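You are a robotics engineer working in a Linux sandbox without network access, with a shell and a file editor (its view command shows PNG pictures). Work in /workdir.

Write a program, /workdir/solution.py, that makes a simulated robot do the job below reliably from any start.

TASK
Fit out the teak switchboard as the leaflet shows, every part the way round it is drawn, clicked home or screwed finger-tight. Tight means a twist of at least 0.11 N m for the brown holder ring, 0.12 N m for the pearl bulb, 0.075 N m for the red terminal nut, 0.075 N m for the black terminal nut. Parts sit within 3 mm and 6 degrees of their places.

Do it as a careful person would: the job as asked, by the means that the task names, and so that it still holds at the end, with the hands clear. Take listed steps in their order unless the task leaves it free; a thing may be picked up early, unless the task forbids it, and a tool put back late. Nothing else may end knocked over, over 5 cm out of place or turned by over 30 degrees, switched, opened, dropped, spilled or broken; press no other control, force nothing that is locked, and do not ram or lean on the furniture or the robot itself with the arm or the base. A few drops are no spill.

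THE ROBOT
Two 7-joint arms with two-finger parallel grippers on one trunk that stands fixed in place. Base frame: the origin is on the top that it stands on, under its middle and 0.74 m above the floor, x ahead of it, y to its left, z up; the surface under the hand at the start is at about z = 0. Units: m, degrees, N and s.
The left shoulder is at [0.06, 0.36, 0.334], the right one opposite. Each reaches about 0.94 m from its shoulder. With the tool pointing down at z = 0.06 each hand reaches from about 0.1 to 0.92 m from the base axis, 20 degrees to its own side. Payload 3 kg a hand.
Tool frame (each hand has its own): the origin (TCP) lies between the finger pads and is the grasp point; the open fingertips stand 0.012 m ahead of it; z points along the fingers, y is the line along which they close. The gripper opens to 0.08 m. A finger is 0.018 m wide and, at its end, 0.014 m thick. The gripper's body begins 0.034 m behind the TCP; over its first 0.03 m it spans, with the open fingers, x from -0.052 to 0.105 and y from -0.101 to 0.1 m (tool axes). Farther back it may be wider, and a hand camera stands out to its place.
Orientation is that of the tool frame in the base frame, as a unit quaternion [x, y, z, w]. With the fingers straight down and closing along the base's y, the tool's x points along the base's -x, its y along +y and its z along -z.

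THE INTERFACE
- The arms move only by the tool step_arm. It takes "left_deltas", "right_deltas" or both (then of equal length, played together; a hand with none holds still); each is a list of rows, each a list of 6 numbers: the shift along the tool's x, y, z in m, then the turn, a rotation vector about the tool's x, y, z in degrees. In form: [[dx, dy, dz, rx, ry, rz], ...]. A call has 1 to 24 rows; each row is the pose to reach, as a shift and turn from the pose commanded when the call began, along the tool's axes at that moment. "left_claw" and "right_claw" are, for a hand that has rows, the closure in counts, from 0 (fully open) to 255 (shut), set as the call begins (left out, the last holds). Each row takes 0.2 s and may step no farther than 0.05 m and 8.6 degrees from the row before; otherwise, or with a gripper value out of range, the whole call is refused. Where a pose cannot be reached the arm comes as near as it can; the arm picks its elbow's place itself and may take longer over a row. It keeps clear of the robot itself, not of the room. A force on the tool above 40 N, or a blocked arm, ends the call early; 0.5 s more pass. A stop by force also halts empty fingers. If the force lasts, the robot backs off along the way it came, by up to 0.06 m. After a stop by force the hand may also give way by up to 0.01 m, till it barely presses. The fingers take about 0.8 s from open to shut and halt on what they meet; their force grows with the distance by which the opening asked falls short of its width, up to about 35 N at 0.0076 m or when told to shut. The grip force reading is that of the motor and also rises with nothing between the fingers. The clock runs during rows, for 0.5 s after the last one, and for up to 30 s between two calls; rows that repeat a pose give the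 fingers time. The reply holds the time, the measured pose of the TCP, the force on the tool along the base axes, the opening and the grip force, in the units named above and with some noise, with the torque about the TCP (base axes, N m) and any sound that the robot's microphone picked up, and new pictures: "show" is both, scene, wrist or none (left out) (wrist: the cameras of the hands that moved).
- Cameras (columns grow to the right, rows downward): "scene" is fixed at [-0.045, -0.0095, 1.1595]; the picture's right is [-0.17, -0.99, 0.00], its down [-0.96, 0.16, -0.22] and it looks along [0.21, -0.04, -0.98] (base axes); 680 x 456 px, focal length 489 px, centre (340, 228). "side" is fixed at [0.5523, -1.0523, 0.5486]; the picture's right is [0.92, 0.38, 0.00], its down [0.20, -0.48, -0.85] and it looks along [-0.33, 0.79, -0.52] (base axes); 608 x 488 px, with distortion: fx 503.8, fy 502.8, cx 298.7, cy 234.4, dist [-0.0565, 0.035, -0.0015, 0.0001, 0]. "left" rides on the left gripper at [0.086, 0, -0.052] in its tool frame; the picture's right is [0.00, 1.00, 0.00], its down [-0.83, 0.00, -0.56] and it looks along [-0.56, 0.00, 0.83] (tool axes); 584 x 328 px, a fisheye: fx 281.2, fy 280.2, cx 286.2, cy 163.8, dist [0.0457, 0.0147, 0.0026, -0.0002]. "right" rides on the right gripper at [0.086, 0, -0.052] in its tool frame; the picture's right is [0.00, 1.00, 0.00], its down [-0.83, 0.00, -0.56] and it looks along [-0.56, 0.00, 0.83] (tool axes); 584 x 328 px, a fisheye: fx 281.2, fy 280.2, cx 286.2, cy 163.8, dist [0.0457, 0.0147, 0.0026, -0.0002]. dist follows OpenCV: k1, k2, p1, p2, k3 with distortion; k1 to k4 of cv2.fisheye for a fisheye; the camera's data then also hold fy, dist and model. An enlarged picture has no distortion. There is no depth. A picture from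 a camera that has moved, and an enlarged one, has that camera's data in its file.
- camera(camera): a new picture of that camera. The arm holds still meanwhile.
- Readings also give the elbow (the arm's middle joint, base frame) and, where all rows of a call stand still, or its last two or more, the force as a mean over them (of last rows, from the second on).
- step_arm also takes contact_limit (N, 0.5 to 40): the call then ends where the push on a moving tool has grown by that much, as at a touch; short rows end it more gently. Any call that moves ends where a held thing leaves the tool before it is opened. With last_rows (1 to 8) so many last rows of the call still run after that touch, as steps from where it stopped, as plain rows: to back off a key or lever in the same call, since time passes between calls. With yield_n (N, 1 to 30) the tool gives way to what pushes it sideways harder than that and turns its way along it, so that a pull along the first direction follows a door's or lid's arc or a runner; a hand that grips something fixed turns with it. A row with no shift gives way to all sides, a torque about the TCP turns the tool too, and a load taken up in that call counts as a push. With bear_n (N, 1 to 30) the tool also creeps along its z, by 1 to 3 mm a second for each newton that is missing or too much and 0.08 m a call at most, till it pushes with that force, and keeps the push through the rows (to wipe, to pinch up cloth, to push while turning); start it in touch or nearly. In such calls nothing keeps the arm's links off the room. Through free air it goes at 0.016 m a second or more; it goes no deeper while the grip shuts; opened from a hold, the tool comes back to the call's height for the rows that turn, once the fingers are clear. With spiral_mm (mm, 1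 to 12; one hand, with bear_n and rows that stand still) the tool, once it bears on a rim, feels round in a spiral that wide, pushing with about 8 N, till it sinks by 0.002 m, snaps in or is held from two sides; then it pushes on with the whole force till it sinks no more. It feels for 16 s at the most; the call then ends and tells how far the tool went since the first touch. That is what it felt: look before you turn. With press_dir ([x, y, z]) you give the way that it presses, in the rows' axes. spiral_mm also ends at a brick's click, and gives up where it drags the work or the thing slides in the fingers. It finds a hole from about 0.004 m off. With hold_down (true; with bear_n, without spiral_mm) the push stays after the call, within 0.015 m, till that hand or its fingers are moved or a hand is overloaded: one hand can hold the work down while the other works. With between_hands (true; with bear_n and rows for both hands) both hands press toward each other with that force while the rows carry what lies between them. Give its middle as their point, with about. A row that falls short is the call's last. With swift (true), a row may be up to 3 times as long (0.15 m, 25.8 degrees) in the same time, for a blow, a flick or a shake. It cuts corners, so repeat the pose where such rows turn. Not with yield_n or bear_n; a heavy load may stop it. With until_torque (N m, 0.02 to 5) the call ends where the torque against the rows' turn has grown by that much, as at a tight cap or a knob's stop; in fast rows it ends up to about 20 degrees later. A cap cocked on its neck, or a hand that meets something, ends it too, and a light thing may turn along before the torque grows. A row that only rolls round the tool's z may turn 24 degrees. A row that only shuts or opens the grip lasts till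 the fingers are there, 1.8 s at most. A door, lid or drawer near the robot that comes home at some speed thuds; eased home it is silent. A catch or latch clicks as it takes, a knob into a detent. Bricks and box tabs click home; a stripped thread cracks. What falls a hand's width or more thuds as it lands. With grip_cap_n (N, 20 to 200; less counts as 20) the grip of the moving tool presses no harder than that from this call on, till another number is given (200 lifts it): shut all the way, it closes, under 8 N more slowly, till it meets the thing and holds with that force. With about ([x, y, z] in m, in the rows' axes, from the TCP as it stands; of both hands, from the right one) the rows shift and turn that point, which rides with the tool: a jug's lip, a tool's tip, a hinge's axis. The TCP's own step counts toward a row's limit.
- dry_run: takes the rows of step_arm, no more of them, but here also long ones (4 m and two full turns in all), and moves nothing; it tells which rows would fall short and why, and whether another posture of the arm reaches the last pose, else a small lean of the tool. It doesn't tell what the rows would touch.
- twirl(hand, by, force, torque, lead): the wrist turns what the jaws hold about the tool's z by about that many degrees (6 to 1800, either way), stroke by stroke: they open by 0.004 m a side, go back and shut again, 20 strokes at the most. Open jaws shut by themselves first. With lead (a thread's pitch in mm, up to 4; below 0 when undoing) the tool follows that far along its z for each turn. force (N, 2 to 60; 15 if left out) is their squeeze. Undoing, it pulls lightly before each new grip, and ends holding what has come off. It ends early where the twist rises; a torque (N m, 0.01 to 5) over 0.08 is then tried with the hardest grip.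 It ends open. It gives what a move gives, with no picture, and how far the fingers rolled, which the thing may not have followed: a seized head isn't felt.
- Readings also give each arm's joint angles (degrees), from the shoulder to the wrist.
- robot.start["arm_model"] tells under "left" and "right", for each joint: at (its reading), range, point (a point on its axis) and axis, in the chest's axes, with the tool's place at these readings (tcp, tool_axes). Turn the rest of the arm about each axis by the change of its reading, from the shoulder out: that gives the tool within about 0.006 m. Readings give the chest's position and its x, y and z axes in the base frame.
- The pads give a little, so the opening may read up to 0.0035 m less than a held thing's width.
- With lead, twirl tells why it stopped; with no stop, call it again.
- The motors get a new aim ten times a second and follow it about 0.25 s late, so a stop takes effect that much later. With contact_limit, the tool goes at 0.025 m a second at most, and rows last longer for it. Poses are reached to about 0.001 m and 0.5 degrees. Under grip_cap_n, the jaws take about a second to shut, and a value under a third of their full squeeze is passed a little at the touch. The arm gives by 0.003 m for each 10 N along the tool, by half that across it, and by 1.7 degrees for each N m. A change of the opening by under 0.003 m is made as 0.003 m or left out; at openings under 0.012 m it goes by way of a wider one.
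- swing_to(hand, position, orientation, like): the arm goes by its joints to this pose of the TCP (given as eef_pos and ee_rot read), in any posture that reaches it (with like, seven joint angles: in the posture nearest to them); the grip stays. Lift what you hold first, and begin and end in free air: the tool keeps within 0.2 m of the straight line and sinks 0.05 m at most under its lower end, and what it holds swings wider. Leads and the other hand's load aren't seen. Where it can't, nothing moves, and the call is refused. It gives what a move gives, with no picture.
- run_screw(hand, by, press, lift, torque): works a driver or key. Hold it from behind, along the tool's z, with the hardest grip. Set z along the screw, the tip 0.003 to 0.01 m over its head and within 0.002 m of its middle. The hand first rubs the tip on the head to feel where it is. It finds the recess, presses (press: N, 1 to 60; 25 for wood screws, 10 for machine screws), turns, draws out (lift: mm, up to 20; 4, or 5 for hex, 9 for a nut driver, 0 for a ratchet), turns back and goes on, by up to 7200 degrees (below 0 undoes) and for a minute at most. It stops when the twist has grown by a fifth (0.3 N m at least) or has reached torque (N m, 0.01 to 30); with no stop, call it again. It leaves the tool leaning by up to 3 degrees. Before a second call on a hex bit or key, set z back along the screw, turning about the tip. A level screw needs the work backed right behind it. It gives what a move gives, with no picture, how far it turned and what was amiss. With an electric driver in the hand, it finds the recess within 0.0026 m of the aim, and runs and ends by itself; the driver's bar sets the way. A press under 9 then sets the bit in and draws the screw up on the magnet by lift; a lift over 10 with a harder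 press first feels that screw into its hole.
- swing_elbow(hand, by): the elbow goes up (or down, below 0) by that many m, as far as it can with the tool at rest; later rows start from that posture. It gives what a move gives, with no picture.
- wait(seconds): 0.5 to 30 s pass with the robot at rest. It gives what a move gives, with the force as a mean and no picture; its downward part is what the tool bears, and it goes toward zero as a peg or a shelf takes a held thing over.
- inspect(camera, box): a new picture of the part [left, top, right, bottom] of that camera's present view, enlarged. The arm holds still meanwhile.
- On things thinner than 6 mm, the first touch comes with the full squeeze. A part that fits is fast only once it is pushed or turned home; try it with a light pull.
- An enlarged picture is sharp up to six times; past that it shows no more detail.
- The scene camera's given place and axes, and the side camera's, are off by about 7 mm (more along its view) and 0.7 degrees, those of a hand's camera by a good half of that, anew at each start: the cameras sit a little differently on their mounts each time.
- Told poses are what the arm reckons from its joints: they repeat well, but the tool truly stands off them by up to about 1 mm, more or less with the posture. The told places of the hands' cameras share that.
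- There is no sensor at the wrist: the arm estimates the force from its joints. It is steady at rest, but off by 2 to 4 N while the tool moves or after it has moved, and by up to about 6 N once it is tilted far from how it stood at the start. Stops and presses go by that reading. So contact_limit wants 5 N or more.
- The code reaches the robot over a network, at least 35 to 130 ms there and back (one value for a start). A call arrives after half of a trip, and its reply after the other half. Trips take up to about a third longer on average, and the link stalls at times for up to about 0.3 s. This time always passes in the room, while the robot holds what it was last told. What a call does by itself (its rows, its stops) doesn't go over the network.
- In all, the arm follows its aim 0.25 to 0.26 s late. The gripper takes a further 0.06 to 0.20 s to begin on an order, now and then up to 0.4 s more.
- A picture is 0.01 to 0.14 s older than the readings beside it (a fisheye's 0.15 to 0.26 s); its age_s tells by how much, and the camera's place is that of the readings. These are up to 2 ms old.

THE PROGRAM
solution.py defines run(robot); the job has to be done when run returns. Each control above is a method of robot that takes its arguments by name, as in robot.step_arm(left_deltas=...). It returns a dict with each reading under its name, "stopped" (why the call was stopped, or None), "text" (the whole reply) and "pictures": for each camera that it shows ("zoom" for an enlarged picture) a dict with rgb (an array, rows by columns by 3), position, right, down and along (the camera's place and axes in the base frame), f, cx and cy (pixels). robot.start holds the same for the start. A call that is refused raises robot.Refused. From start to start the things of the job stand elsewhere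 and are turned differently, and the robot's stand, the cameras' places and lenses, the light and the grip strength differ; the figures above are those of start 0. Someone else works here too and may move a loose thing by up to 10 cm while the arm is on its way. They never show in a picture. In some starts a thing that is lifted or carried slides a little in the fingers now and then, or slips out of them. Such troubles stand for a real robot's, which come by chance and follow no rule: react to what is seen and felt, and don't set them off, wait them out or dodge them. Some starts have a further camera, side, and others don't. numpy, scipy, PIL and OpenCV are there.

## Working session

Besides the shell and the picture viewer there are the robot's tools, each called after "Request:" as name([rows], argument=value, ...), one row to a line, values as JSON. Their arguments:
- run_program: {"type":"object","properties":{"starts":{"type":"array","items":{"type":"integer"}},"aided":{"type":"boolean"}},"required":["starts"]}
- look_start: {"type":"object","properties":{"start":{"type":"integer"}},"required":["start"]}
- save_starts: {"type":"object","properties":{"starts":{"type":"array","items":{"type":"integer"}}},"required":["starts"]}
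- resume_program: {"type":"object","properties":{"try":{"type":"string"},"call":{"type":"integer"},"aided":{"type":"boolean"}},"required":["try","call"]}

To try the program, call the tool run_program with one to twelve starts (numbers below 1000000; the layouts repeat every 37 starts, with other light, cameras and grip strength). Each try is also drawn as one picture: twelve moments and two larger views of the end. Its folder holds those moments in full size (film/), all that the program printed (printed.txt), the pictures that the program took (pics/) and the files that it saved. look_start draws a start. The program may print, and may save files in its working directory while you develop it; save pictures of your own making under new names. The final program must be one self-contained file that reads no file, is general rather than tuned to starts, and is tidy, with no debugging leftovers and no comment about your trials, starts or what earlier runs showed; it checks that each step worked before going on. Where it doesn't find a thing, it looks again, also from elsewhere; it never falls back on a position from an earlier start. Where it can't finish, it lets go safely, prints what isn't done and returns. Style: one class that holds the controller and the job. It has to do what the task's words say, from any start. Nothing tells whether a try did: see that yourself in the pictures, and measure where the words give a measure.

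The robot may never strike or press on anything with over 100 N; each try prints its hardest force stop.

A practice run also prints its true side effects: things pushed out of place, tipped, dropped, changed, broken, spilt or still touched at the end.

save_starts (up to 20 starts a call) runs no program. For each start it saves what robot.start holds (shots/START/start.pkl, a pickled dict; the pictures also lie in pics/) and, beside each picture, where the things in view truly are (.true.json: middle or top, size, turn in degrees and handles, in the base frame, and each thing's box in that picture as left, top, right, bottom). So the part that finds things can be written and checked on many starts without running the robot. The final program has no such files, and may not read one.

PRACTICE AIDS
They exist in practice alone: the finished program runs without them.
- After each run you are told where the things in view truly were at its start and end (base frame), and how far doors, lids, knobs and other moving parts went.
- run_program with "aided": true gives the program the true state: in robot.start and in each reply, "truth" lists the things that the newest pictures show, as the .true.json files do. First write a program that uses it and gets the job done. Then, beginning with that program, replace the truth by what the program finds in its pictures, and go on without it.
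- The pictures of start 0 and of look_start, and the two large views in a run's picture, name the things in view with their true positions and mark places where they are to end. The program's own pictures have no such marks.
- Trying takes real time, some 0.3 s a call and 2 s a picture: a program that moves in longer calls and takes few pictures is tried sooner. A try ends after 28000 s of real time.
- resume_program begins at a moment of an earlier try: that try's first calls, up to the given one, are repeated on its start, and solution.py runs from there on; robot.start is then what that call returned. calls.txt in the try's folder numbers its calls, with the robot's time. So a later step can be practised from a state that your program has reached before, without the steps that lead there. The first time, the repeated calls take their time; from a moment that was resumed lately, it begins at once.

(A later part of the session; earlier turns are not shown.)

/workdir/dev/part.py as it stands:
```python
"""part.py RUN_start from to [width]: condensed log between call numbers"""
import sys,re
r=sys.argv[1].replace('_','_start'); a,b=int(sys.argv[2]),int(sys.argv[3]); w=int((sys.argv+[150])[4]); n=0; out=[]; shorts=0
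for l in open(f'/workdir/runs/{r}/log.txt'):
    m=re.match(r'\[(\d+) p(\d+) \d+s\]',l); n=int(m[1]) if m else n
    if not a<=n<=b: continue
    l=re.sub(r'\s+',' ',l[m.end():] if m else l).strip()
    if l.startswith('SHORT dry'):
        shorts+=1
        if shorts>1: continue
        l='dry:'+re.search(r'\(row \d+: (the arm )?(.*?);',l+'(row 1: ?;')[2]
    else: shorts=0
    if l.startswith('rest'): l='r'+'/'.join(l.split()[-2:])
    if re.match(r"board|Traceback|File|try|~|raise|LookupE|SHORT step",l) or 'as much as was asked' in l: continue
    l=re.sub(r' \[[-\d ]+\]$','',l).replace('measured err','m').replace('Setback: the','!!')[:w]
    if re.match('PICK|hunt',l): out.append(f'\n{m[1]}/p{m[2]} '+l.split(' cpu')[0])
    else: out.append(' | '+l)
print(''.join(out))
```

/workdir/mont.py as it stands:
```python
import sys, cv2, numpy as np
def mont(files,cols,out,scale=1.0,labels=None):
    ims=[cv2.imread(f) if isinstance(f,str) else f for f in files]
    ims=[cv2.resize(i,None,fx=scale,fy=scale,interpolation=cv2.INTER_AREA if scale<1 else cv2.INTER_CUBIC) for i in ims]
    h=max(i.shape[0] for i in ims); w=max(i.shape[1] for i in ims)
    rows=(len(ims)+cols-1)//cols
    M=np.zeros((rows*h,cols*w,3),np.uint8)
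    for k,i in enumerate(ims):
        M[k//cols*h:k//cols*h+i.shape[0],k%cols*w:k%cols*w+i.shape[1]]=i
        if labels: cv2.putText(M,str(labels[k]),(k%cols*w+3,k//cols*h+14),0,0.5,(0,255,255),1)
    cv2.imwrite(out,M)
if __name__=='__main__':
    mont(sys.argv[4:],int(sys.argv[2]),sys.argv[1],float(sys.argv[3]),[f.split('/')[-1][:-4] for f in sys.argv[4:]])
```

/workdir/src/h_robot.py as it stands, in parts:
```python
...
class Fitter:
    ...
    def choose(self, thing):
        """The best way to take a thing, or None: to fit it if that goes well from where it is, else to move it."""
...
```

```bash
cd /workdir; python dev/part.py 019_10 115 363 110; echo; echo ======; python dev/part.py 019_16 460 966 110 | cut -c1-420
```

```text
 | DROPPED white switch [290.7 -52.3 129.2] | !! white switch slipped out of the fingers.
168/p43 hunt 34s white switch:0.68@[ 42 -48 11]/85 round rest:0.68@[425 199 12]/0 | TRULY [([0.043, -0.048, 0.012], 85)]
168/p43 PICK holder ring right move 2.1 | r0/0.85 | m [-1.1 0.3 -0. ] yaw 0 tilt 0 | r0/0.89 | m [-2. -0.1 -0. ] yaw -0 tilt 0 | r0/0.85 | m [-1.4 0.3 0. ] yaw -0 tilt 0 | took right 47.7 lean 27 | held [-0.2 0.2 -0.3] -0.0 0.95 | load err [1. 1.1 0.5] yaw -0 tilt 0 | let go [ 499.7 -550.2 0. ] off [-0.2 -0.2 0.2] | Setback: neither hand can get at the white switch.
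245/p64 hunt 30s white switch:0.70@[ 410 -211 -3]/162 | TRULY [([0.043, -0.048, 0.012], 85)]
245/p64 PICK blue capacitor left fit 1.1 | r0/0.98 | measured | ink 12 0.34 | r0/0.98 | measured | r0/0.91 | measured | took left 28.9 lean 0 | held [0.1 0.4 0.5] -0.4 0.86 | load | let go [530.3 259.8 0. ] off [-0.3 -0. 0.2]
266/p69 PICK red nut right move 3.1 | r0/1.0 | m [-1.2 -0.2 -0.5] yaw -0 tilt 0 | r0/1.0 | m [-1.1 -0.4 -0.5] yaw -0 tilt 0 | took right 14.8 lean 27 | held [-0.5 -0.4 -0.3] -0.0 1.0 | load err [-1.5 -0.3 0.4] yaw 0 tilt 0 | let go [200.2 95. 0. ] off [0.4 0.2 0.1] | Setback: neither hand can get at the white switch.
345/p90 hunt 26s white switch:0.68@[ 410 -113 -3]/152 | TRULY [([0.043, -0.048, 0.012], 85)]
345/p90 PICK grey capacitor left fit 0.8 | r0/0.94 | m [ 0.9 0.1 -0. ] yaw -19 tilt 0 | ink 19 0.51 | r0/0.95 | m [ 0.9 0.1 -0. ] yaw 0 tilt 0 | r0/0.99 | m [ 1. 0.3 -0. ] yaw 0 tilt 0 | took left 25.9 lean 0 | step_arm ['heard: thud'] [467.7 63.9 166.1] 38.9 | DROPPED grey capacitor [467.7 63.9 166.1] | !! grey capacitor slipped out of the fingers. | Setback: neither hand can get at the white switch. | Stopped: GAVE UP LookupError('no way to go on was found')

======
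 | step_arm ['heard: thud'] [290.1 224.7 130.7] 32.4 | DROPPED orange pilot light [290.1 224.7 130.7] | !! orange pilot light slipped out of the fingers.
514/p113 hunt 1s orange pilot light:0.58@[ 73 245 9]/84 | TRULY [([0.076, 0.244, 0.01], 84)]
514/p113 PICK holder ring right fit 1.6 | dry:would meet the other arm | !! right hand did not get through: it fell short. | dry:would meet the other arm
538/p113 PICK holder ring right move 2.2 | dry:would meet the other arm | r0/0.95 | m [ 0.1 0. -0. ] yaw 0 tilt 0 | dry:would meet the other arm | r0/0.87 | m [ 0.9 -0. -0. ] yaw 0 tilt 0 | r0/0.9 | m [ 0.2 0. -0. ] yaw 0 tilt 0 | took right 47.3 lean 9 | dry:would meet the other arm | held [-0.2 0.2 0.4] 0.5 0.78 | load err [ 0.3 0.3 -1.2] yaw 0 tilt 0 | let go [ 535. -289.2 0. ] off [-0.5 0.4 -0.6] | Setback: neith
619/p134 hunt 1s orange pilot light:NONE
677/p150 hunt 1s orange pilot light:0.46@[ 67 240 20]/29 | TRULY [([0.076, 0.244, 0.01], 84)]
677/p150 PICK orange pilot light right move 7.6
683/p151 hunt 0s orange pilot light:NONE | r32/0.28 | r140/0.22 | !! orange pilot light is not where it seemed to be.
738/p168 hunt 1s orange pilot light:NONE
796/p184 hunt 1s orange pilot light:0.51@[ 80 240 16]/124 | TRULY [([0.076, 0.244, 0.01], 84)] | Setback: neither hand can get at the orange pilot light.
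851/p200 hunt 1s orange pilot light:NONE
909/p216 hunt 1s orange pilot light:NONE
966/p232 hunt 1s orange pilot light:NONE | TRULY [([0.076, 0.244, 0.01], 84)] | Stopped: GAVE UP LookupError('the orange pilot light is nowhere to be seen')
966/p232 PICK blue pilot light left fit 1.5
```

```bash
cd /workdir; python dev/part.py 019_19 1112 1313 110| cut -c1-520; echo; echo ======; python dev/part.py 019_21 709 937 110 | cut -c1-520
```

```text
 | step_arm ['heard: thud'] [221.8 107. 178.4] 57.2 | DROPPED bulb [221.8 107. 178.4] | !! bulb slipped out of the fingers.
1165/p278 hunt 6s bulb:0.67@[220 133 19]/78 | TRULY [([0.22, 0.134, 0.019], 78)]
1165/p278 PICK bulb left move 2.9 | r78/0.81 | r78/0.2 | m [ 0.2 -0.3 0.5] yaw -0 tilt 78 | r78/0.85 | m [ 0.3 -0.4 0.5] yaw -0 tilt 78 | took left 42.8 lean 30 | held [ 1. -0.2 0.5] 0.3 0.86 | load err [ 0.1 -1. 0.2] yaw -0 tilt 78 | !! bulb met something on its way down. | held [ 0.3 -0.5 0.6] 0.4 0.74 | load err [ 0.9 -1.1 -3.8] yaw 0 tilt 93 | let go [476.9 401. 11.9] off [ 0.9 -0.8 6.2]
1194/p285 PICK bulb left move -1.1 | r78/0.61 | r78/0.24 | m [ 4.1 -1.2 -10.5] yaw -0 tilt 121 | r78/0.63 | m [ 3.9 -1.1 -10.5] yaw -0 tilt 121 | took left 42.5 lean 42 | r0/0.36 | !! round rest is not where it seemed to be.
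1213/p291 hunt 0s round rest:NONE | held [ 1. 0.3 -0.2] -0.0 0.41 | load err [-6.8 -8.4 -4.1] yaw 0 tilt 45 | let go [ 160.5 -110. 0. ] off [-0.3 0.4 -0.5]
1219/p292 PICK bulb left fit 0.9
1222/p293 hunt 0s bulb:NONE round rest:NONE | r0/0.13 | r180/0.19 | !! bulb is not where it seemed to be.
1276/p310 hunt 6s bulb:0.65@[ 167 -108 19]/78 round rest:0.45@[476 405 12]/0 | TRULY [([0.167, -0.109, 0.019], 78)]
1276/p310 PICK bulb left move 1.4 | r78/0.72 | r78/0.17 | m [ 0.2 -0.2 0.5] yaw 0 tilt 78 | r78/0.64 | m [ 0.2 -0.4 0.5] yaw 0 tilt 78 | took left 42.5 lean 6 | held [-0.1 0.3 0.4] -0.4 0.62 | load err [-0.2 -0.3 -0.2] yaw 0 tilt 79 | !! bulb met something on its way down. | held [-1.1 -0.6 0.6] 0.5 0.47 | load err [ 1.5 -0.8 -3.2] yaw 0 tilt 89 | !! bulb met something on its way down. | held [-0.9 -0.1 0.9] 10.6 0.65 | load err [-0.3 -0.5 -1. ] yaw 0 tilt 90 | !! bulb met something on its way down. | Stopped: GAVE

======
 | step_arm ['heard: thud'] [224.6 -98.2 110. ] 27.4 | DROPPED red nut [224.6 -98.2 110. ] | !! red nut slipped out of the fingers.
762/p191 hunt 0s red nut:0.95@[ 182 -106 7]/0 | TRULY [([0.183, -0.105, 0.008], 0)]
762/p191 PICK red nut left fit 0.8 | r0/1.0 | r180/0.96 | m [-0.9 -1.1 -0.5] yaw -0 tilt 0 | r0/1.0 | m [-1.2 -1.1 -0.5] yaw -0 tilt 0 | took left 15.0 lean 0 | step_arm the held thing left the tool [] [314. -65. 111.] 0.0 | !! red nut slipped out of the fingers.
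833/p210 hunt 0s red nut:0.87@[252 -45 7]/0 | TRULY [([0.253, -0.044, 0.007], 90)]
833/p210 PICK red nut right fit 1.3 | r0/0.51 | r180/0.55 | m [0.5 0.3 0.5] yaw 0 tilt 90 | r180/0.54 | m [ 2.1 -2.1 0.5] yaw 0 tilt 90 | took right 14.4 lean 18 | held [-1.7 0.3 -0.3] -0.1 0.31 | load err [-1.2 -6. 0. ] yaw 0 tilt 90 | let go [ 534.5 -291. 15. ] off [ 0.1 0.5 -0.1]
857/p215 PICK red nut right move 100.7 | r180/0.36 | r0/0.38 | !! red nut is not where it seemed to be.
913/p233 hunt 0s red nut:0.85@[ 536 -286 7]/0 | TRULY [([0.536, -0.285, 0.007], 90)]
913/p233 PICK red nut right fit 0.8 | r0/0.63 | r180/0.5 | m [-0.1 -1.3 0.5] yaw -0 tilt 90 | r0/0.59 | m [-0. -0.6 0.5] yaw -0 tilt 90 | took right 14.4 lean 0 | held [-2.4 0. -1.1] -2.3 0.77 | load err [-2.3 0.7 0.4] yaw -0 tilt 91 | step_arm bear it sank and bears again, or is held from two sides [] [444.6 10.6 62.5] 14.4
937/p237 PICK black nut left fit 0.8 | r0/0.98
```

```bash
cd /workdir; python dev/part.py 019_22 460 1262 100| cut -c1-330; echo; echo ======; python dev/part.py 019_22 1433 1652 100| cut -c1-420
```

```text
 | step_arm the held thing left the tool [] [290.4 487.7 150.4] 0.0 | !! fuse carrier slipped out of the fingers.
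516/p112 hunt 5s fuse carrier:0.75@[244 492 11]/90 | TRULY [([0.543, 0.463, 0.018], 0), ([0.245, 0.493, 0.012], 74)]
516/p112 PICK fuse carrier left move 9.2 | r90/0.42 | r90/0.56 | r90/0.26 | r90/0.28 | m [-3.8 -0.4 15. ] yaw -89 tilt 74 | r90/0.21 | !! fuse carrier is not where it seemed to be.
588/p131 hunt 5s fuse carrier:0.73@[245 491 11]/90 | TRULY [([0.543, 0.463, 0.018], 0), ([0.245, 0.493, 0.012], 74)]
588/p131 PICK fuse carrier left move 9.2 | r90/0.47 | r90/0.6 | r90/0.24 | r90/0.12 | m [-4.5 -1. 15. ] yaw -89 tilt 74 | r90/0.24 | !! fuse carrier is not where it seemed to be.
659/p150 hunt 6s fuse carrier:0.75@[244 492 11]/90 | TRULY [([0.543, 0.463, 0.018], 0), ([0.245, 0.493, 0.012], 74)]
659/p150 PICK fuse carrier left move 9.2 | r90/0.52 | r90/0.3 | r90/0.27 | r90/0.13 | m [ 0.1 0.2 -0.5] yaw -12 tilt 74 | r90/0.46 | m [-0.6 0.3 -0.5] yaw -12 tilt 74 | took left 37.3 lean 36 | held [-0.5 0.4 -0.2] -0.1 0.58 | load err [-1. 0.1 -1. ] yaw 7 tilt 74 | let go [ 535.8 -295. 11.5] off [-0.2 -0.6 -0.5]
685/p155 PICK fuse carrier right move 5.3 | r90/0.41 | r90/0.07 | r90/0.46 | r90/0.08 | m [-2.3 -2.6 -0.5] yaw -0 tilt 74 | r90/0.51 | m [-6.5 -6.8 -0.5] yaw -40 tilt 74 | r90/0.41 | !! fuse carrier is not where it seemed to be. | dry:is stretched | dry:is stretched
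770/p174 hunt 5s fuse carrier:0.70@[ 528 -310 11]/90 | TRULY [([0.543, 0.463, 0.018], 0), ([0.528, -0.311, 0.012], 74)]
770/p174 PICK fuse carrier right move 5.2 | r90/0.37 | r90/0.06 | r90/0.37 | r90/0.08 | !! fuse carrier is not where it seemed to be.
832/p192 hunt 38s fuse carrier:0.53@[ 528 -298 18]/0 | TRULY [([0.543, 0.463, 0.018], 0), ([0.528, -0.311, 0.012], 74)]
832/p192 PICK fuse carrier right fit 0.7
841/p193 hunt 0s fuse carrier:NONE | r0/0.27 | r0/0.16 | r180/0.27 | r180/0.13 | !! fuse carrier is not where it seemed to be.
896/p210 hunt 39s fuse carrier:0.48@[ 527 -310 11]/90 | TRULY [([0.543, 0.463, 0.018], 0), ([0.528, -0.311, 0.012], 74)]
896/p210 PICK fuse carrier right move 7.3 | r90/0.46 | r90/0.12 | r90/0.21 | r90/0.14 | m [-0.9 0.5 -0.5] yaw 26 tilt 74 | r90/0.53 | m [ 0.3 1.1 -0.5] yaw 14 tilt 74 | took right 39.6 lean 18
914/p214 hunt 0s square rest:NONE | held [ 0.5 0.3 -2.5] 15.2 0.98 | load err [ 0. 0.6 -0.8] yaw 1 tilt 74 | let go [ 535.8 -295. 11.5] off [-0.6 -0.6 -0.8]
919/p215 PICK fuse carrier right move 5.0 | r90/0.77 | r90/0.1 | r90/0.44 | r90/0.11 | m [ 0.4 -1.3 -0.5] yaw -6 tilt 90 | r90/0.86 | m [ 1.1 -1.9 -0.5] yaw -6 tilt 90 | r90/0.83 | m [ 0.7 -1.6 -0.5] yaw -1 tilt 90 | took right 39.3 lean 27 | Stopped: GAVE UP LookupError('no way to go on was found') | held [0.9 0.2 0.6] -0.4 0.9
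937/p220 PICK fuse carrier left fit 0.9
945/p221 hunt 0s red nut:NONE round rest:NONE | r0/0.79 | m [0.1 0.5 0. ] yaw 0 tilt 0 | r0/0.8 | m [-0.1 0.2 0. ] yaw 0 tilt 0 | took left 13.3 lean 0 | step_arm the held thing left the tool [] [423.6 262.1 129.8] 0.0 | !! fuse carrier slipped out of the fingers.
1008/p239 hunt 16s fuse carrier:0.66@[536 330 11]/90 orange pilot light:0.72@[517 416 9]/84 red nut:0.92@[ 516 | TRULY [([0.535, 0.329, 0.012], 74), ([0.536, -0.294, 0.018], 0)]
1008/p239 PICK fuse carrier left move 9.7 | r90/0.42 | r90/0.43 | r90/0.13 | r90/0.17 | m [-0.2 1.1 15. ] yaw -76 tilt 74 | !! fuse carrier is hemmed in.
1019/p241 PICK orange pilot light left move 8.5 | r84/0.86 | r84/0.3 | m [ 0.5 -0.2 -0.1] yaw -0 tilt 84 | r84/0.9 | m [ 0.3 -0.2 -0.1] yaw 0 tilt 84 | took left 37.0 lean 19 | held [ 0.9 -1.2 0.7] 0.1 0.89 | load err [1.5 0.3 2.8] yaw 0 tilt 85 | let go [ 190.6 -130.4 7.9] off [0.6 0. 2.6]
1037/p246 PICK holder ring left fit 0.5
1043/p247 hunt 0s red nut:NONE | r0/0.88 | m [ 0.3 -0.3 0. ] yaw -0 tilt 0 | r0/0.89 | m [ 0.3 -0.2 0. ] yaw -0 tilt 0 | took left 48.1 lean 0 | step_arm ['heard: thud'] [460. 620. 105.9] 60.0 | DROPPED holder ring [460. 620. 105.9] | !! holder ring slipped out of the fingers. | Setback: neither hand can get at the fuse carrier.
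1109/p265 hunt 15s fuse carrier:0.62@[536 329 11]/90 red nut:0.94@[ 515 -193 7]/0 holder ring:0.96@[440 563 8] | TRULY [([0.535, 0.329, 0.012], 74), ([0.536, -0.294, 0.018], 0)]
1109/p265 PICK fuse carrier left move 14.8 | r90/0.55 | r90/0.4 | r90/0.23 | r90/0.23 | m [ 2.9 -0.3 -0.5] yaw -18 tilt 74 | r90/0.41 | !! fuse carrier is not where it seemed to be.
1180/p284 hunt 13s fuse carrier:0.61@[537 329 11]/90 | TRULY [([0.535, 0.329, 0.012], 74), ([0.536, -0.294, 0.018], 0)]
1180/p284 PICK fuse carrier left move 17.3 | r90/0.37 | r90/0.44 | r90/0.32 | r90/0.25 | m [ 2.9 -0.5 15. ] yaw -72 tilt 74 | !! fuse carrier is hemmed in. | Setback: neither hand can get at the fuse carrier.
1246/p302 hunt 18s fuse carrier:0.62@[536 329 11]/90 | TRULY [([0.535, 0.329, 0.012], 74), ([0.536, -0.294, 0.018], 0)]
1246/p302 PICK fuse carrier left move 18.8 | r90/0.65 | r90/0.39 | r90/0.23 | r90/0.28 | m [ 1.3 0.8 -0.5] yaw 58 tilt 74 | r90/0.62 | m [ 1.5 1. -0.5] yaw -90 tilt 74 | r90/0.64 | m [ 1.2 1. -0.5] yaw -65 tilt 74 | took left 35.9 lean 25 | Stopped: GAVE UP LookupError('no way to go on was found') | held [-2.7 0.9 -2.3] 5.2 0.59

======
 | step_arm ['heard: thud'] [ 248.7 -162. 148.9] 51.5 | DROPPED tester [ 248.7 -162. 148.9] | !! tester slipped out of the fingers.
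1488/p360 hunt 1s tester:0.85@[ 278 -122 21]/180 | TRULY [([0.278, -0.122, 0.022], 180)]
1488/p360 PICK tester right move 101.3 | r180/0.98 | r180/0.56 | r180/0.57 | r180/0.62 | r13/0.44 | r13/0.47 | r13/0.39 | r13/0.43 | m [-1. 0.1 -0.3] yaw -0 tilt 180 | ink 0 0.0 | r180/0.96 | m [-1.6 1.2 -0.3] yaw -0 tilt 180 | took right 39.6 lean 18
1505/p364 hunt 0s round rest:NONE | held [-0.7 0.4 0.8] 0.6 0.92 | load err [-0.2 0.6 -1.3] yaw -1 tilt 180 | let go [160.3 109.6 44.4] off [-0.6 0.5 -0.3]
1511/p365 PICK tester right move 100.7
1514/p366 hunt 0s round rest:NONE | r180/0.93 | r180/0.58 | r180/0.53 | r180/0.59 | r13/0.25 | r13/0.34 | r13/0.25 | r13/0.25 | m [ 0.2 -0.8 -0.3] yaw -0 tilt 180 | ink 0 0.0 | r180/0.94 | m [ 0. -0.6 -0.3] yaw -0 tilt 180 | took right 39.6 lean 9
1524/p369 hunt 0s round rest:NONE | held [-1.4 0.3 0.1] 0.3 0.9 | load err [-0.9 0.2 -0.3] yaw -0 tilt 180 | let go [160.3 109.6 44.4] off [-0.2 0.3 -0.1]
1530/p370 PICK tester right move 100.6
1533/p371 hunt 0s round rest:NONE | r180/0.95 | r180/0.54 | r180/0.49 | r180/0.57 | r13/0.34 | r13/0.32 | r13/0.23 | r13/0.28 | m [-0.2 0. -0.3] yaw 1 tilt 180 | ink 0 0.0 | r180/0.92 | m [-0.5 -0.1 -0.3] yaw 1 tilt 180 | took right 39.6 lean 9 | step_arm the held thing left the tool [] [160.6 109.7 105.3] 6.9 | !! right hand did not get through: stopped in row 4 (right hand): the held thing left the tool; the  | !! 
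1598/p389 hunt 2s tester:0.80@[151 96 21]/180 round rest:0.67@[474 501 12]/0 | TRULY [([0.151, 0.097, 0.022], 180)]
1598/p389 PICK tester right move 101.5 | r180/0.94 | r180/0.57 | r180/0.64 | r180/0.57 | r13/0.35 | r13/0.34 | r13/0.3 | r13/0.34 | m [-1. -0.3 -0.3] yaw 0 tilt 180 | ink 0 0.0 | r180/0.97 | m [-0.8 -0.1 -0.3] yaw 0 tilt 180 | took right 39.6 lean 9
1617/p393 hunt 1s fuse carrier:NONE holder ring:NONE round rest:NONE | held [-0.4 0.8 0.4] 0.2 0.92 | load err [-0.9 -0.1 -0.6] yaw -0 tilt 180 | let go [160.3 109.6 44.4] off [ 0.5 0.5 -0.2]
1623/p394 PICK tester right move 101.0
1626/p395 hunt 1s fuse carrier:NONE holder ring:NONE round rest:NONE | r180/0.94 | r180/0.59 | r180/0.65 | r180/0.62 | r13/0.42 | r13/0.35 | r13/0.34 | r13/0.33 | m [-0.4 -0.6 -0.3] yaw 0 tilt 180 | ink 0 0.0 | r180/0.94 | m [-0.5 -0.9 -0.3] yaw 0 tilt 180 | took right 39.6 lean 9
1636/p398 hunt 1s fuse carrier:NONE holder ring:NONE round rest:NONE | held [-1.1 0.5 0.6] 0.2 0.93 | load err [ 0.1 0.1 -0.9] yaw 0 tilt 180 | let go [160.3 109.6 44.4] off [-0.1 0.3 -0.2]
1642/p399 PICK tester right move 101.0
1645/p400 hunt 1s fuse carrier:NONE holder ring:NONE round rest:NONE | r180/0.94 | r180/0.57 | r180/0.66 | r180/0.62 | r13/0.37 | r13/0.35 | r13/0.31 | r13/0.31 | m [-0.9 -0.1 -0.3] yaw 0 tilt 180 | ink 0 0.0 | r180/0.96 | m [-0.9 0.1 -0.3] yaw 0 tilt 180 | took right 39.6 lean 9 | Stopped: GAVE UP LookupError('no way to go on was found')
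```

```bash
cd /workdir; python dev/part.py 019_24 366 547 100| cut -c1-460; echo; echo ======; python dev/part.py 019_24 790 996 100| cut -c1-400
```

```text
 | step_arm the held thing left the tool ['heard: thud'] [ 291. -199.7 142.2] 0.3 | !! outlet slipped out of the fingers.
418/p96 hunt 27s outlet:0.54@[ 315 -403 28]/153 tester:0.76@[ 215 -332 20]/90 | TRULY [([0.241, -0.379, 0.022], 85)]
418/p96 PICK outlet right move 103.4 | !! face of the outlet is not to be seen.
428/p99 PICK outlet right move 104.2 | !! face of the outlet is not to be seen.
436/p102 PICK outlet left move 13.4 | dry:would meet the other arm | !! face of the outlet is not to be seen.
458/p105 PICK outlet left move 15.3 | dry:would meet the other arm | dry:would meet the other arm | !! left hand did not get through: it fell short.
480/p107 PICK outlet left move 104.8 | dry:would meet the other arm | !! left hand did not get through: it fell short.
491/p107 PICK outlet left move 19.0 | dry:would meet the other arm | !! left hand did not get through: it fell short.
508/p109 PICK outlet left move 21.2 | dry:would meet the other arm | !! left hand did not get through: it fell short.
526/p109 PICK outlet left move 24.5 | dry:would meet the other arm | !! left hand did not get through: it fell short. | Stopped: GAVE UP LookupError('no way to go on was found')
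547/p111 PICK fuse carrier left fit 0.8

======
 | step_arm ['heard: thud'] [ 213.2 -197.7 109.8] 28.0 | DROPPED red nut [ 213.2 -197.7 109.8] | !! red nut slipped out of the fingers.
843/p170 hunt 0s red nut:0.93@[ 183 -198 7]/180 | TRULY [([0.184, -0.198, 0.008], 180)]
843/p170 PICK red nut left move 101.9 | r180/1.0 | r0/0.98 | m [-0.1 -0.3 -0.5] yaw -0 tilt 180 | r180/0.96 | m [-0. 0.1 -0.5] yaw -0 tilt 180 | took left 14.6 lean 0
863/p174 hunt 0s round rest:NONE | held [-0.8 0. -0.3] -0.2 0.99 | load err [ 0.1 0. -0.3] yaw -0 tilt 180 | let go [529.9 279. 15. ] off [ 0.3 -0.7 0. ]
868/p175 PICK red nut left move 100.8 | r180/1.0 | r0/1.0 | m [-0. -0.8 -0.5] yaw -0 tilt 180 | r180/1.0 | m [ 0. -0.6 -0.5] yaw -0 tilt 180 | took left 14.3 lean 0 | held [ 0.6 -0.1 0.1] -0.0 1.0 | load err [0.1 0.3 0.2] yaw 0 tilt 180 | let go [529.9 279. 15. ] off [-0.2 -0.1 0. ]
885/p180 PICK red nut left move 100.8 | r180/1.0 | r0/1.0 | m [-0.3 -0.8 -0.5] yaw -0 tilt 180 | r180/1.0 | m [-0.4 -0.7 -0.5] yaw -0 tilt 180 | took left 14.6 lean 0 | held [-0.3 0.1 -0.1] -0.2 0.97 | load err [-0.3 0. -0.2] yaw -0 tilt 180 | let go [529.9 279. 15. ] off [-0.2 -0. 0.2]
902/p185 PICK red nut left move 100.8 | r180/1.0 | r0/1.0 | m [-0.1 0.1 -0.5] yaw -0 tilt 180 | r180/1.0 | m [-0.2 0.1 -0.5] yaw -0 tilt 180 | took left 14.3 lean 0 | held [ 0.4 -0.2 0.1] -0.0 0.95 | load err [-0.8 0.1 0. ] yaw 0 tilt 179 | let go [529.9 279. 15. ] off [ 0.3 0.1 -0.1]
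919/p190 PICK red nut left move 100.8 | r180/1.0 | r0/1.0 | m [-0. -0.4 -0.5] yaw -0 tilt 179 | r180/1.0 | m [ 0.2 -0.1 -0.5] yaw -0 tilt 179 | took left 14.3 lean 0 | held [ 0.5 -0. 0.4] 0.2 0.96 | load err [-0.9 0.9 1.3] yaw 0 tilt 180 | let go [529.9 279. 15. ] off [0.2 0.3 1. ]
936/p195 PICK red nut left move 100.8 | r180/1.0 | r0/1.0 | m [-0. 0.3 -0.5] yaw -0 tilt 180 | r180/1.0 | m [-0.2 0.3 -0.5] yaw -0 tilt 180 | took left 14.3 lean 0 | held [ 0.3 -0. 0.1] 0.0 0.99 | load err [-0.2 -0. 0.4] yaw -0 tilt 180 | let go [529.9 279. 15. ] off [0.3 0.4 0.5]
953/p200 PICK red nut left move 100.8 | r180/1.0 | r0/1.0 | m [ 0.3 -0.2 -0.5] yaw -0 tilt 180 | r180/1.0 | m [ 0.4 -0.2 -0.5] yaw -0 tilt 180 | took left 14.3 lean 0 | held [ 0.5 -0.3 -0.2] -0.2 0.97 | load err [-0.4 -0.2 -0.8] yaw -0 tilt 180 | let go [529.9 279. 15. ] off [ 0. -0.4 -0.4]
970/p205 PICK red nut left move 100.8 | r180/1.0 | r0/1.0 | m [ 0. -0.2 -0.5] yaw -0 tilt 180 | r180/1.0 | m [ 0.2 0.1 -0.5] yaw -0 tilt 180 | took left 14.3 lean 0 | held [-0.1 -0.2 -0.4] -0.2 1.0 | load err [-0.2 -0.5 -0.1] yaw 0 tilt 179 | let go [529.9 279. 15. ] off [0.2 0.3 0.2]
987/p210 PICK red nut left move 100.8 | r180/1.0 | r0/1.0 | m [ 0.2 -0.1 -0.5] yaw -0 tilt 180 | r180/1.0 | m [ 0.1 0. -0.5] yaw -0 tilt 180 | took left 14.3 lean 0 | Stopped: GAVE UP LookupError('no way to go on was found') | held [-0. 0.1 -0.1] -0.1 0.98
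```

```bash
cd /workdir
python - <<'E'
import cv2,glob,sys
sys.path.insert(0,'/workdir')
from mont import mont
fs=[cv2.resize(cv2.imread(f'/workdir/shots/{i}/pics/000_scene.png'),None,fx=.5,fy=.5,interpolation=cv2.INTER_AREA) for i in range(0,40,2)]
mont(fs,5,'/workdir/v/scenes.png',1.0,[str(i) for i in range(0,40,2)])
fs=sorted(glob.glob('/workdir/shots/*/pics/000_side.png'))[:12]
mont([cv2.resize(cv2.imread(f),None,fx=.6,fy=.6,interpolation=cv2.INTER_AREA) for f in fs],4,'/workdir/v/sides.png',1.0,[f.split('/')[3] for f in fs])
E
cat dev/plan.py; cat src/c_edges.py | sed -n 1,170p
```

```text
# planning only, perception replaced by truth
exec(open('/workdir/dev/sim.py').read())
class Blind(Fitter):
    def get_bearings(s,sw):
        R=s.robot; s.board=R.B
        for s.hand in HANDS: s.park()
        pile_up(s.relief,[*LEAFLET.solids,BEHIND_LEAFLET],R.L,3*MM); pile_up(s.relief,BOARD.solids,R.B)
        for h in HANDS: s.use(h); s.eyes[h].board=R.B; print(len(s.circle_board(0)),end='')
        left=list(R.T)
        for t in s.things:
            i=[u.kind for u in left].index(t.kind); t.true=left.pop(i); t.pose=t.true.pose; t.lost=False
    def look(s,*a): pass
    def take_stock(s,*a,**k): pass
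    def examine(s,t): t.pose=t.true.pose
    def look_at(s,t): return Record(blocked=False)
    def measure(s,t,*a): t.pose=t.true.pose
    def see_load(s,wary): pass
    def search(s,t): print(' GIVEUP',t.kind,t.true.pose[:2,3].round(3),end=''); raise KeyboardInterrupt
    def advance(s,p):
        s.part=p
        try: return super().advance(p)
        except KeyboardInterrupt: p.fitted=True; p.pose=p.true.pose=s.board@p.seat.pose; p.true.home=True; return True
    def aim(s,wary):
        l=s.load; s.travel(shift(z=l.thing.seat.depth+.002)@s.board@l.goal@l.grasp); return s.board@l.goal
    def pick(s,t,w):
        if t is not s.part: print(' [nb]',end='')
        if w.goal is None or w.cost>3.5: print(f" {t.kind[:3]}{t.kind.split()[-1][0]}{'*' if w.goal is None else ':'}{w.cost:.0f}",end='')
        super().pick(t,w)
import builtins; said=set()
def print(*a,end=' '):
    if a and str(a[0]).startswith(('!!','Setb')):
        if (n,*a[:2]) in said: return
        said.add((n,*a[:2]))
    if not(a and str(a[0]).startswith(('The sw','Not f'))): builtins.print(*a,end=end,flush=True)
for n in map(int,sys.argv[1:]):
    t=time.time(); S=Sim(n); print(f'\n{n}:'); Blind(S).run(); print(f" ({S.st['time_s']:.0f}s {time.time()-t:.0f})")
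# ---------------------------------------------------------------- fitting shapes to edges

COARSE = 4                              # pixels to a cell of a depth picture
FAR = 2.0                               # the depth of what is not there


def picture_pose(picture):
    """The pose of a camera as the robot tells it."""
    u, _, vt = np.linalg.svd(np.column_stack([picture["right"], picture["down"], picture["along"]]))
    pose = shift(*picture["position"])
    pose[:3, :3] = u @ vt
    return pose


def make_view(picture):
    """A picture without distortion, ready for measuring in."""
    rgb = cv2.GaussianBlur(np.asarray(picture["rgb"], np.uint8), (0, 0), 0.8)
    told = picture_pose(picture)
    return Record(rgb=rgb, f=picture["f"], centre=np.array([picture["cx"], picture["cy"]]) - 0.5,
                  size=np.array(rgb.shape[1::-1]), told=told, pose=told, depth=None)


def project(view, points):
    """Pixels of points that are given in the camera's frame."""
    return points[..., :2] / np.maximum(points[..., 2:], 1e-3) * view.f + view.centre


def rays_of(view, pixels):
    """The rays through some pixels, in the camera's frame and of unit depth."""
    return np.concatenate([(pixels - view.centre) / view.f, np.ones_like(pixels[..., :1])], -1)


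def sample(image, pixels):
    pixels = np.asarray(pixels, np.float32)
    return cv2.remap(image, pixels[..., 0], pixels[..., 1], cv2.INTER_LINEAR, borderMode=cv2.BORDER_REPLICATE) / 1.0


def depth_of(view, scenery):
    """A coarse picture of the depth at which the nearest of some placed bodies lies."""
    depth = np.full(view.size[::-1] // COARSE + 1, FAR, np.float32)
    rays = FAR * rays_of(view, COARSE * (np.indices(depth.shape)[::-1].transpose(1, 2, 0) + 0.5))
    for solids, pose in scenery:
        seen = inverse(view.pose) @ pose
        for body in solids:
            cells = np.clip(project(view, carry(seen, body.corners)) / COARSE, 0, depth.shape[::-1]).astype(int)
            window = np.s_[cells[:, 1].min():cells[:, 1].max() + 1, cells[:, 0].min():cells[:, 0].max() + 1]
            enter, leave = pierce(inverse(seen)[:3, 3], rays[window] @ seen[:3, :3], body)
            depth[window] = np.minimum(depth[window], FAR * np.where(enter < leave, enter, 1))
    return cv2.erode(depth, np.ones((3, 3)))


def in_sight(view, ahead):
    """Which points of the camera's frame lie in the picture and before the known scenery."""
    pixels = project(view, ahead)
    shown = (pixels > 3).all(1) & (pixels < view.size - 4).all(1) & (ahead[:, 2] > 0.02)
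    if view.depth is not None:
        columns, rows = (pixels[shown] / COARSE).astype(int).T
        shown[shown] = ahead[shown, 2] < 1.02 * view.depth[rows, columns]
    return shown


def hidden(points, eye, body):
    """Which points a convex body hides from the eye, all in the body's frame."""
    rays = eye - points
    along = np.clip(((body.middle - points) * rays).sum(1) / (rays * rays).sum(1), 0, 1)
    near = np.linalg.norm(points + along[:, None] * rays - body.middle, axis=1) < body.radius
    if near.any():
        enter, leave = pierce(points[near], rays[near], body, -0.15 * MM)
        near[near] = enter < leave
    return near


def visible(view, form, seen, points):
    """Which points on a shape show when its pose in the camera's frame is `seen`."""
    keep, eye = in_sight(view, carry(seen, points)), inverse(seen)[:3, 3]
    for body in form.solids:
        keep[keep] = ~hidden(points[keep], eye, body)
    return keep


def beads(corners, spacing):
    """Evenly spaced points on a closed polygon, and its direction at each."""
    sides = np.roll(corners, -1, 0) - corners
    lengths = np.linalg.norm(sides, axis=1)
    ends = np.cumsum(lengths)
    count = max(8, int(ends[-1] / spacing))
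    way = (np.arange(count) + 0.5) * ends[-1] / count
    side = np.searchsorted(ends, way)
    direction = unit(sides[side])
    return corners[side] + direction * (way - ends[side] + lengths[side])[:, None], direction


def outline(view, form, seen, spacing):
    """Visible edge points of a shape whose pose in the camera's frame is `seen`.

    Returns the points in the shape's frame, their pixels and the edges' normals in the picture.
    """
    eye = inverse(seen)[:3, 3]
    loops = [spot.corners for spot in form.marks if unit(eye - spot.corners[0])[2] > 0.15]
    for body in form.solids:
        if body.colour:
            pixels = project(view, carry(seen, body.corners)).astype(np.float32)
            loops.append(body.corners[cv2.convexHull(pixels, returnPoints=False)[:, 0]])
    if not loops:
        return np.zeros((0, 3)), np.zeros((0, 2)), np.zeros((0, 2))
    points, directions = map(np.vstack, zip(*(beads(loop, spacing) for loop in loops)))
    pixels, keep = project(view, carry(seen, points)), visible(view, form, seen, points)
    along = unit(project(view, carry(seen, points + 1e-4 * directions)) - pixels)
    return points[keep], pixels[keep], np.column_stack([along[keep, 1], -along[keep, 0]])


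def find_edges(view, pixels, normals, reach):
    """The offset along each normal of the likeliest edge within reach, and its contrast."""
    steps = np.arange(-np.ceil(reach) - 2, np.ceil(reach) + 3)
    line = pixels[:, None] + steps[None, :, None] * normals[:, None]
    beside = normals[:, None, ::-1] * (1, -1)
    profile = sum(sample(view.rgb, line + side * beside) for side in (-2, 0, 2)) / 3
    slope = np.linalg.norm(profile[:, 2:] - profile[:, :-2], axis=2)
    contrast = slope / (profile[:, 1:-1].mean(2) + 40)
    peak = (slope[:, 1:-1] >= slope[:, :-2]) & (slope[:, 1:-1] > slope[:, 2:])
    merit = peak * np.sqrt(np.minimum(contrast[:, 1:-1], 0.6)) * np.exp(-0.5 * (steps[2:-2] / reach) ** 2)
    best = merit.argmax(1) + 1
    rows = np.arange(len(best))
    before, top, after = (slope[rows, best + k] for k in (-1, 0, 1))
    fraction = np.clip(0.5 * (before - after) / np.minimum(before - 2 * top + after, -1e-6), -0.5, 0.5)
    return steps[best + 1] + fraction, contrast[rows, best] * (merit.max(1) > 0)


def fit_edges(views, form, place, spreads, reaches, spacing=1.2 * MM, start=None):
    """Adjust the numbers of `place` until the shape's edges lie on those of the pictures.

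    place(numbers, view) is the shape's pose in that camera's frame; spreads say how far each
    number may plausibly be from zero. Returns the numbers and the share of edge points that fit.
    """
    spreads = np.asarray(spreads, float)
    numbers = np.zeros(len(spreads)) if start is None else np.array(start, float)
    support = 0.0
    for reach in reaches:
        matches = []
        for view in views:
            seen = place(numbers, view)
            points, pixels, normals = outline(view, form, seen, spacing)
            if len(points):
                span = max(2.0, reach * view.f / np.median(carry(seen, points)[:, 2]))
                offsets, contrast = find_edges(view, pixels, normals, span)
                matches.append(Record(view=view, points=points, normals=normals, contrast=contrast,
                                      goals=pixels + offsets[:, None] * normals, span=np.full(len(points), span)))
        if sum(len(match.points) for match in matches) < 12:
            return numbers, 0.0

        def misfit(trial):
            return np.concatenate([
                ((project(m.view, carry(place(trial, m.view), m.points)) - m.goals) * m.normals).sum(1)
                for m in matches])

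        contrast = np.concatenate([match.contrast for match in matches])
        span = np.concatenate([match.span for match in matches])
        errors = misfit(numbers)
        slopes = np.column_stack([(misfit(numbers + 1e-3 * step) - errors) / 1e-3 for step in np.diag(spreads)])
        change = np.zeros(len(spreads))
        for scale in (0.6, 0.4, 0.3, 0.25):
            weights = np.clip(contrast / 0.15, 0, 1) ** 2 / (1 + ((errors + slopes @ change) / (scale * span)) ** 2) ** 2
            weighted = slopes.T * (weights / (scale * span) ** 2)
            change = -np.linalg.solve(weighted @ slopes + np.eye(len(spreads)), weighted @ errors + numbers / spreads)
        numbers = numbers + change * spreads
        support = np.mean((np.abs(errors + slopes @ change) < 0.5 * span) * np.clip((contrast - 0.03) / 0.05, 0, 1))
    return numbers, support
```

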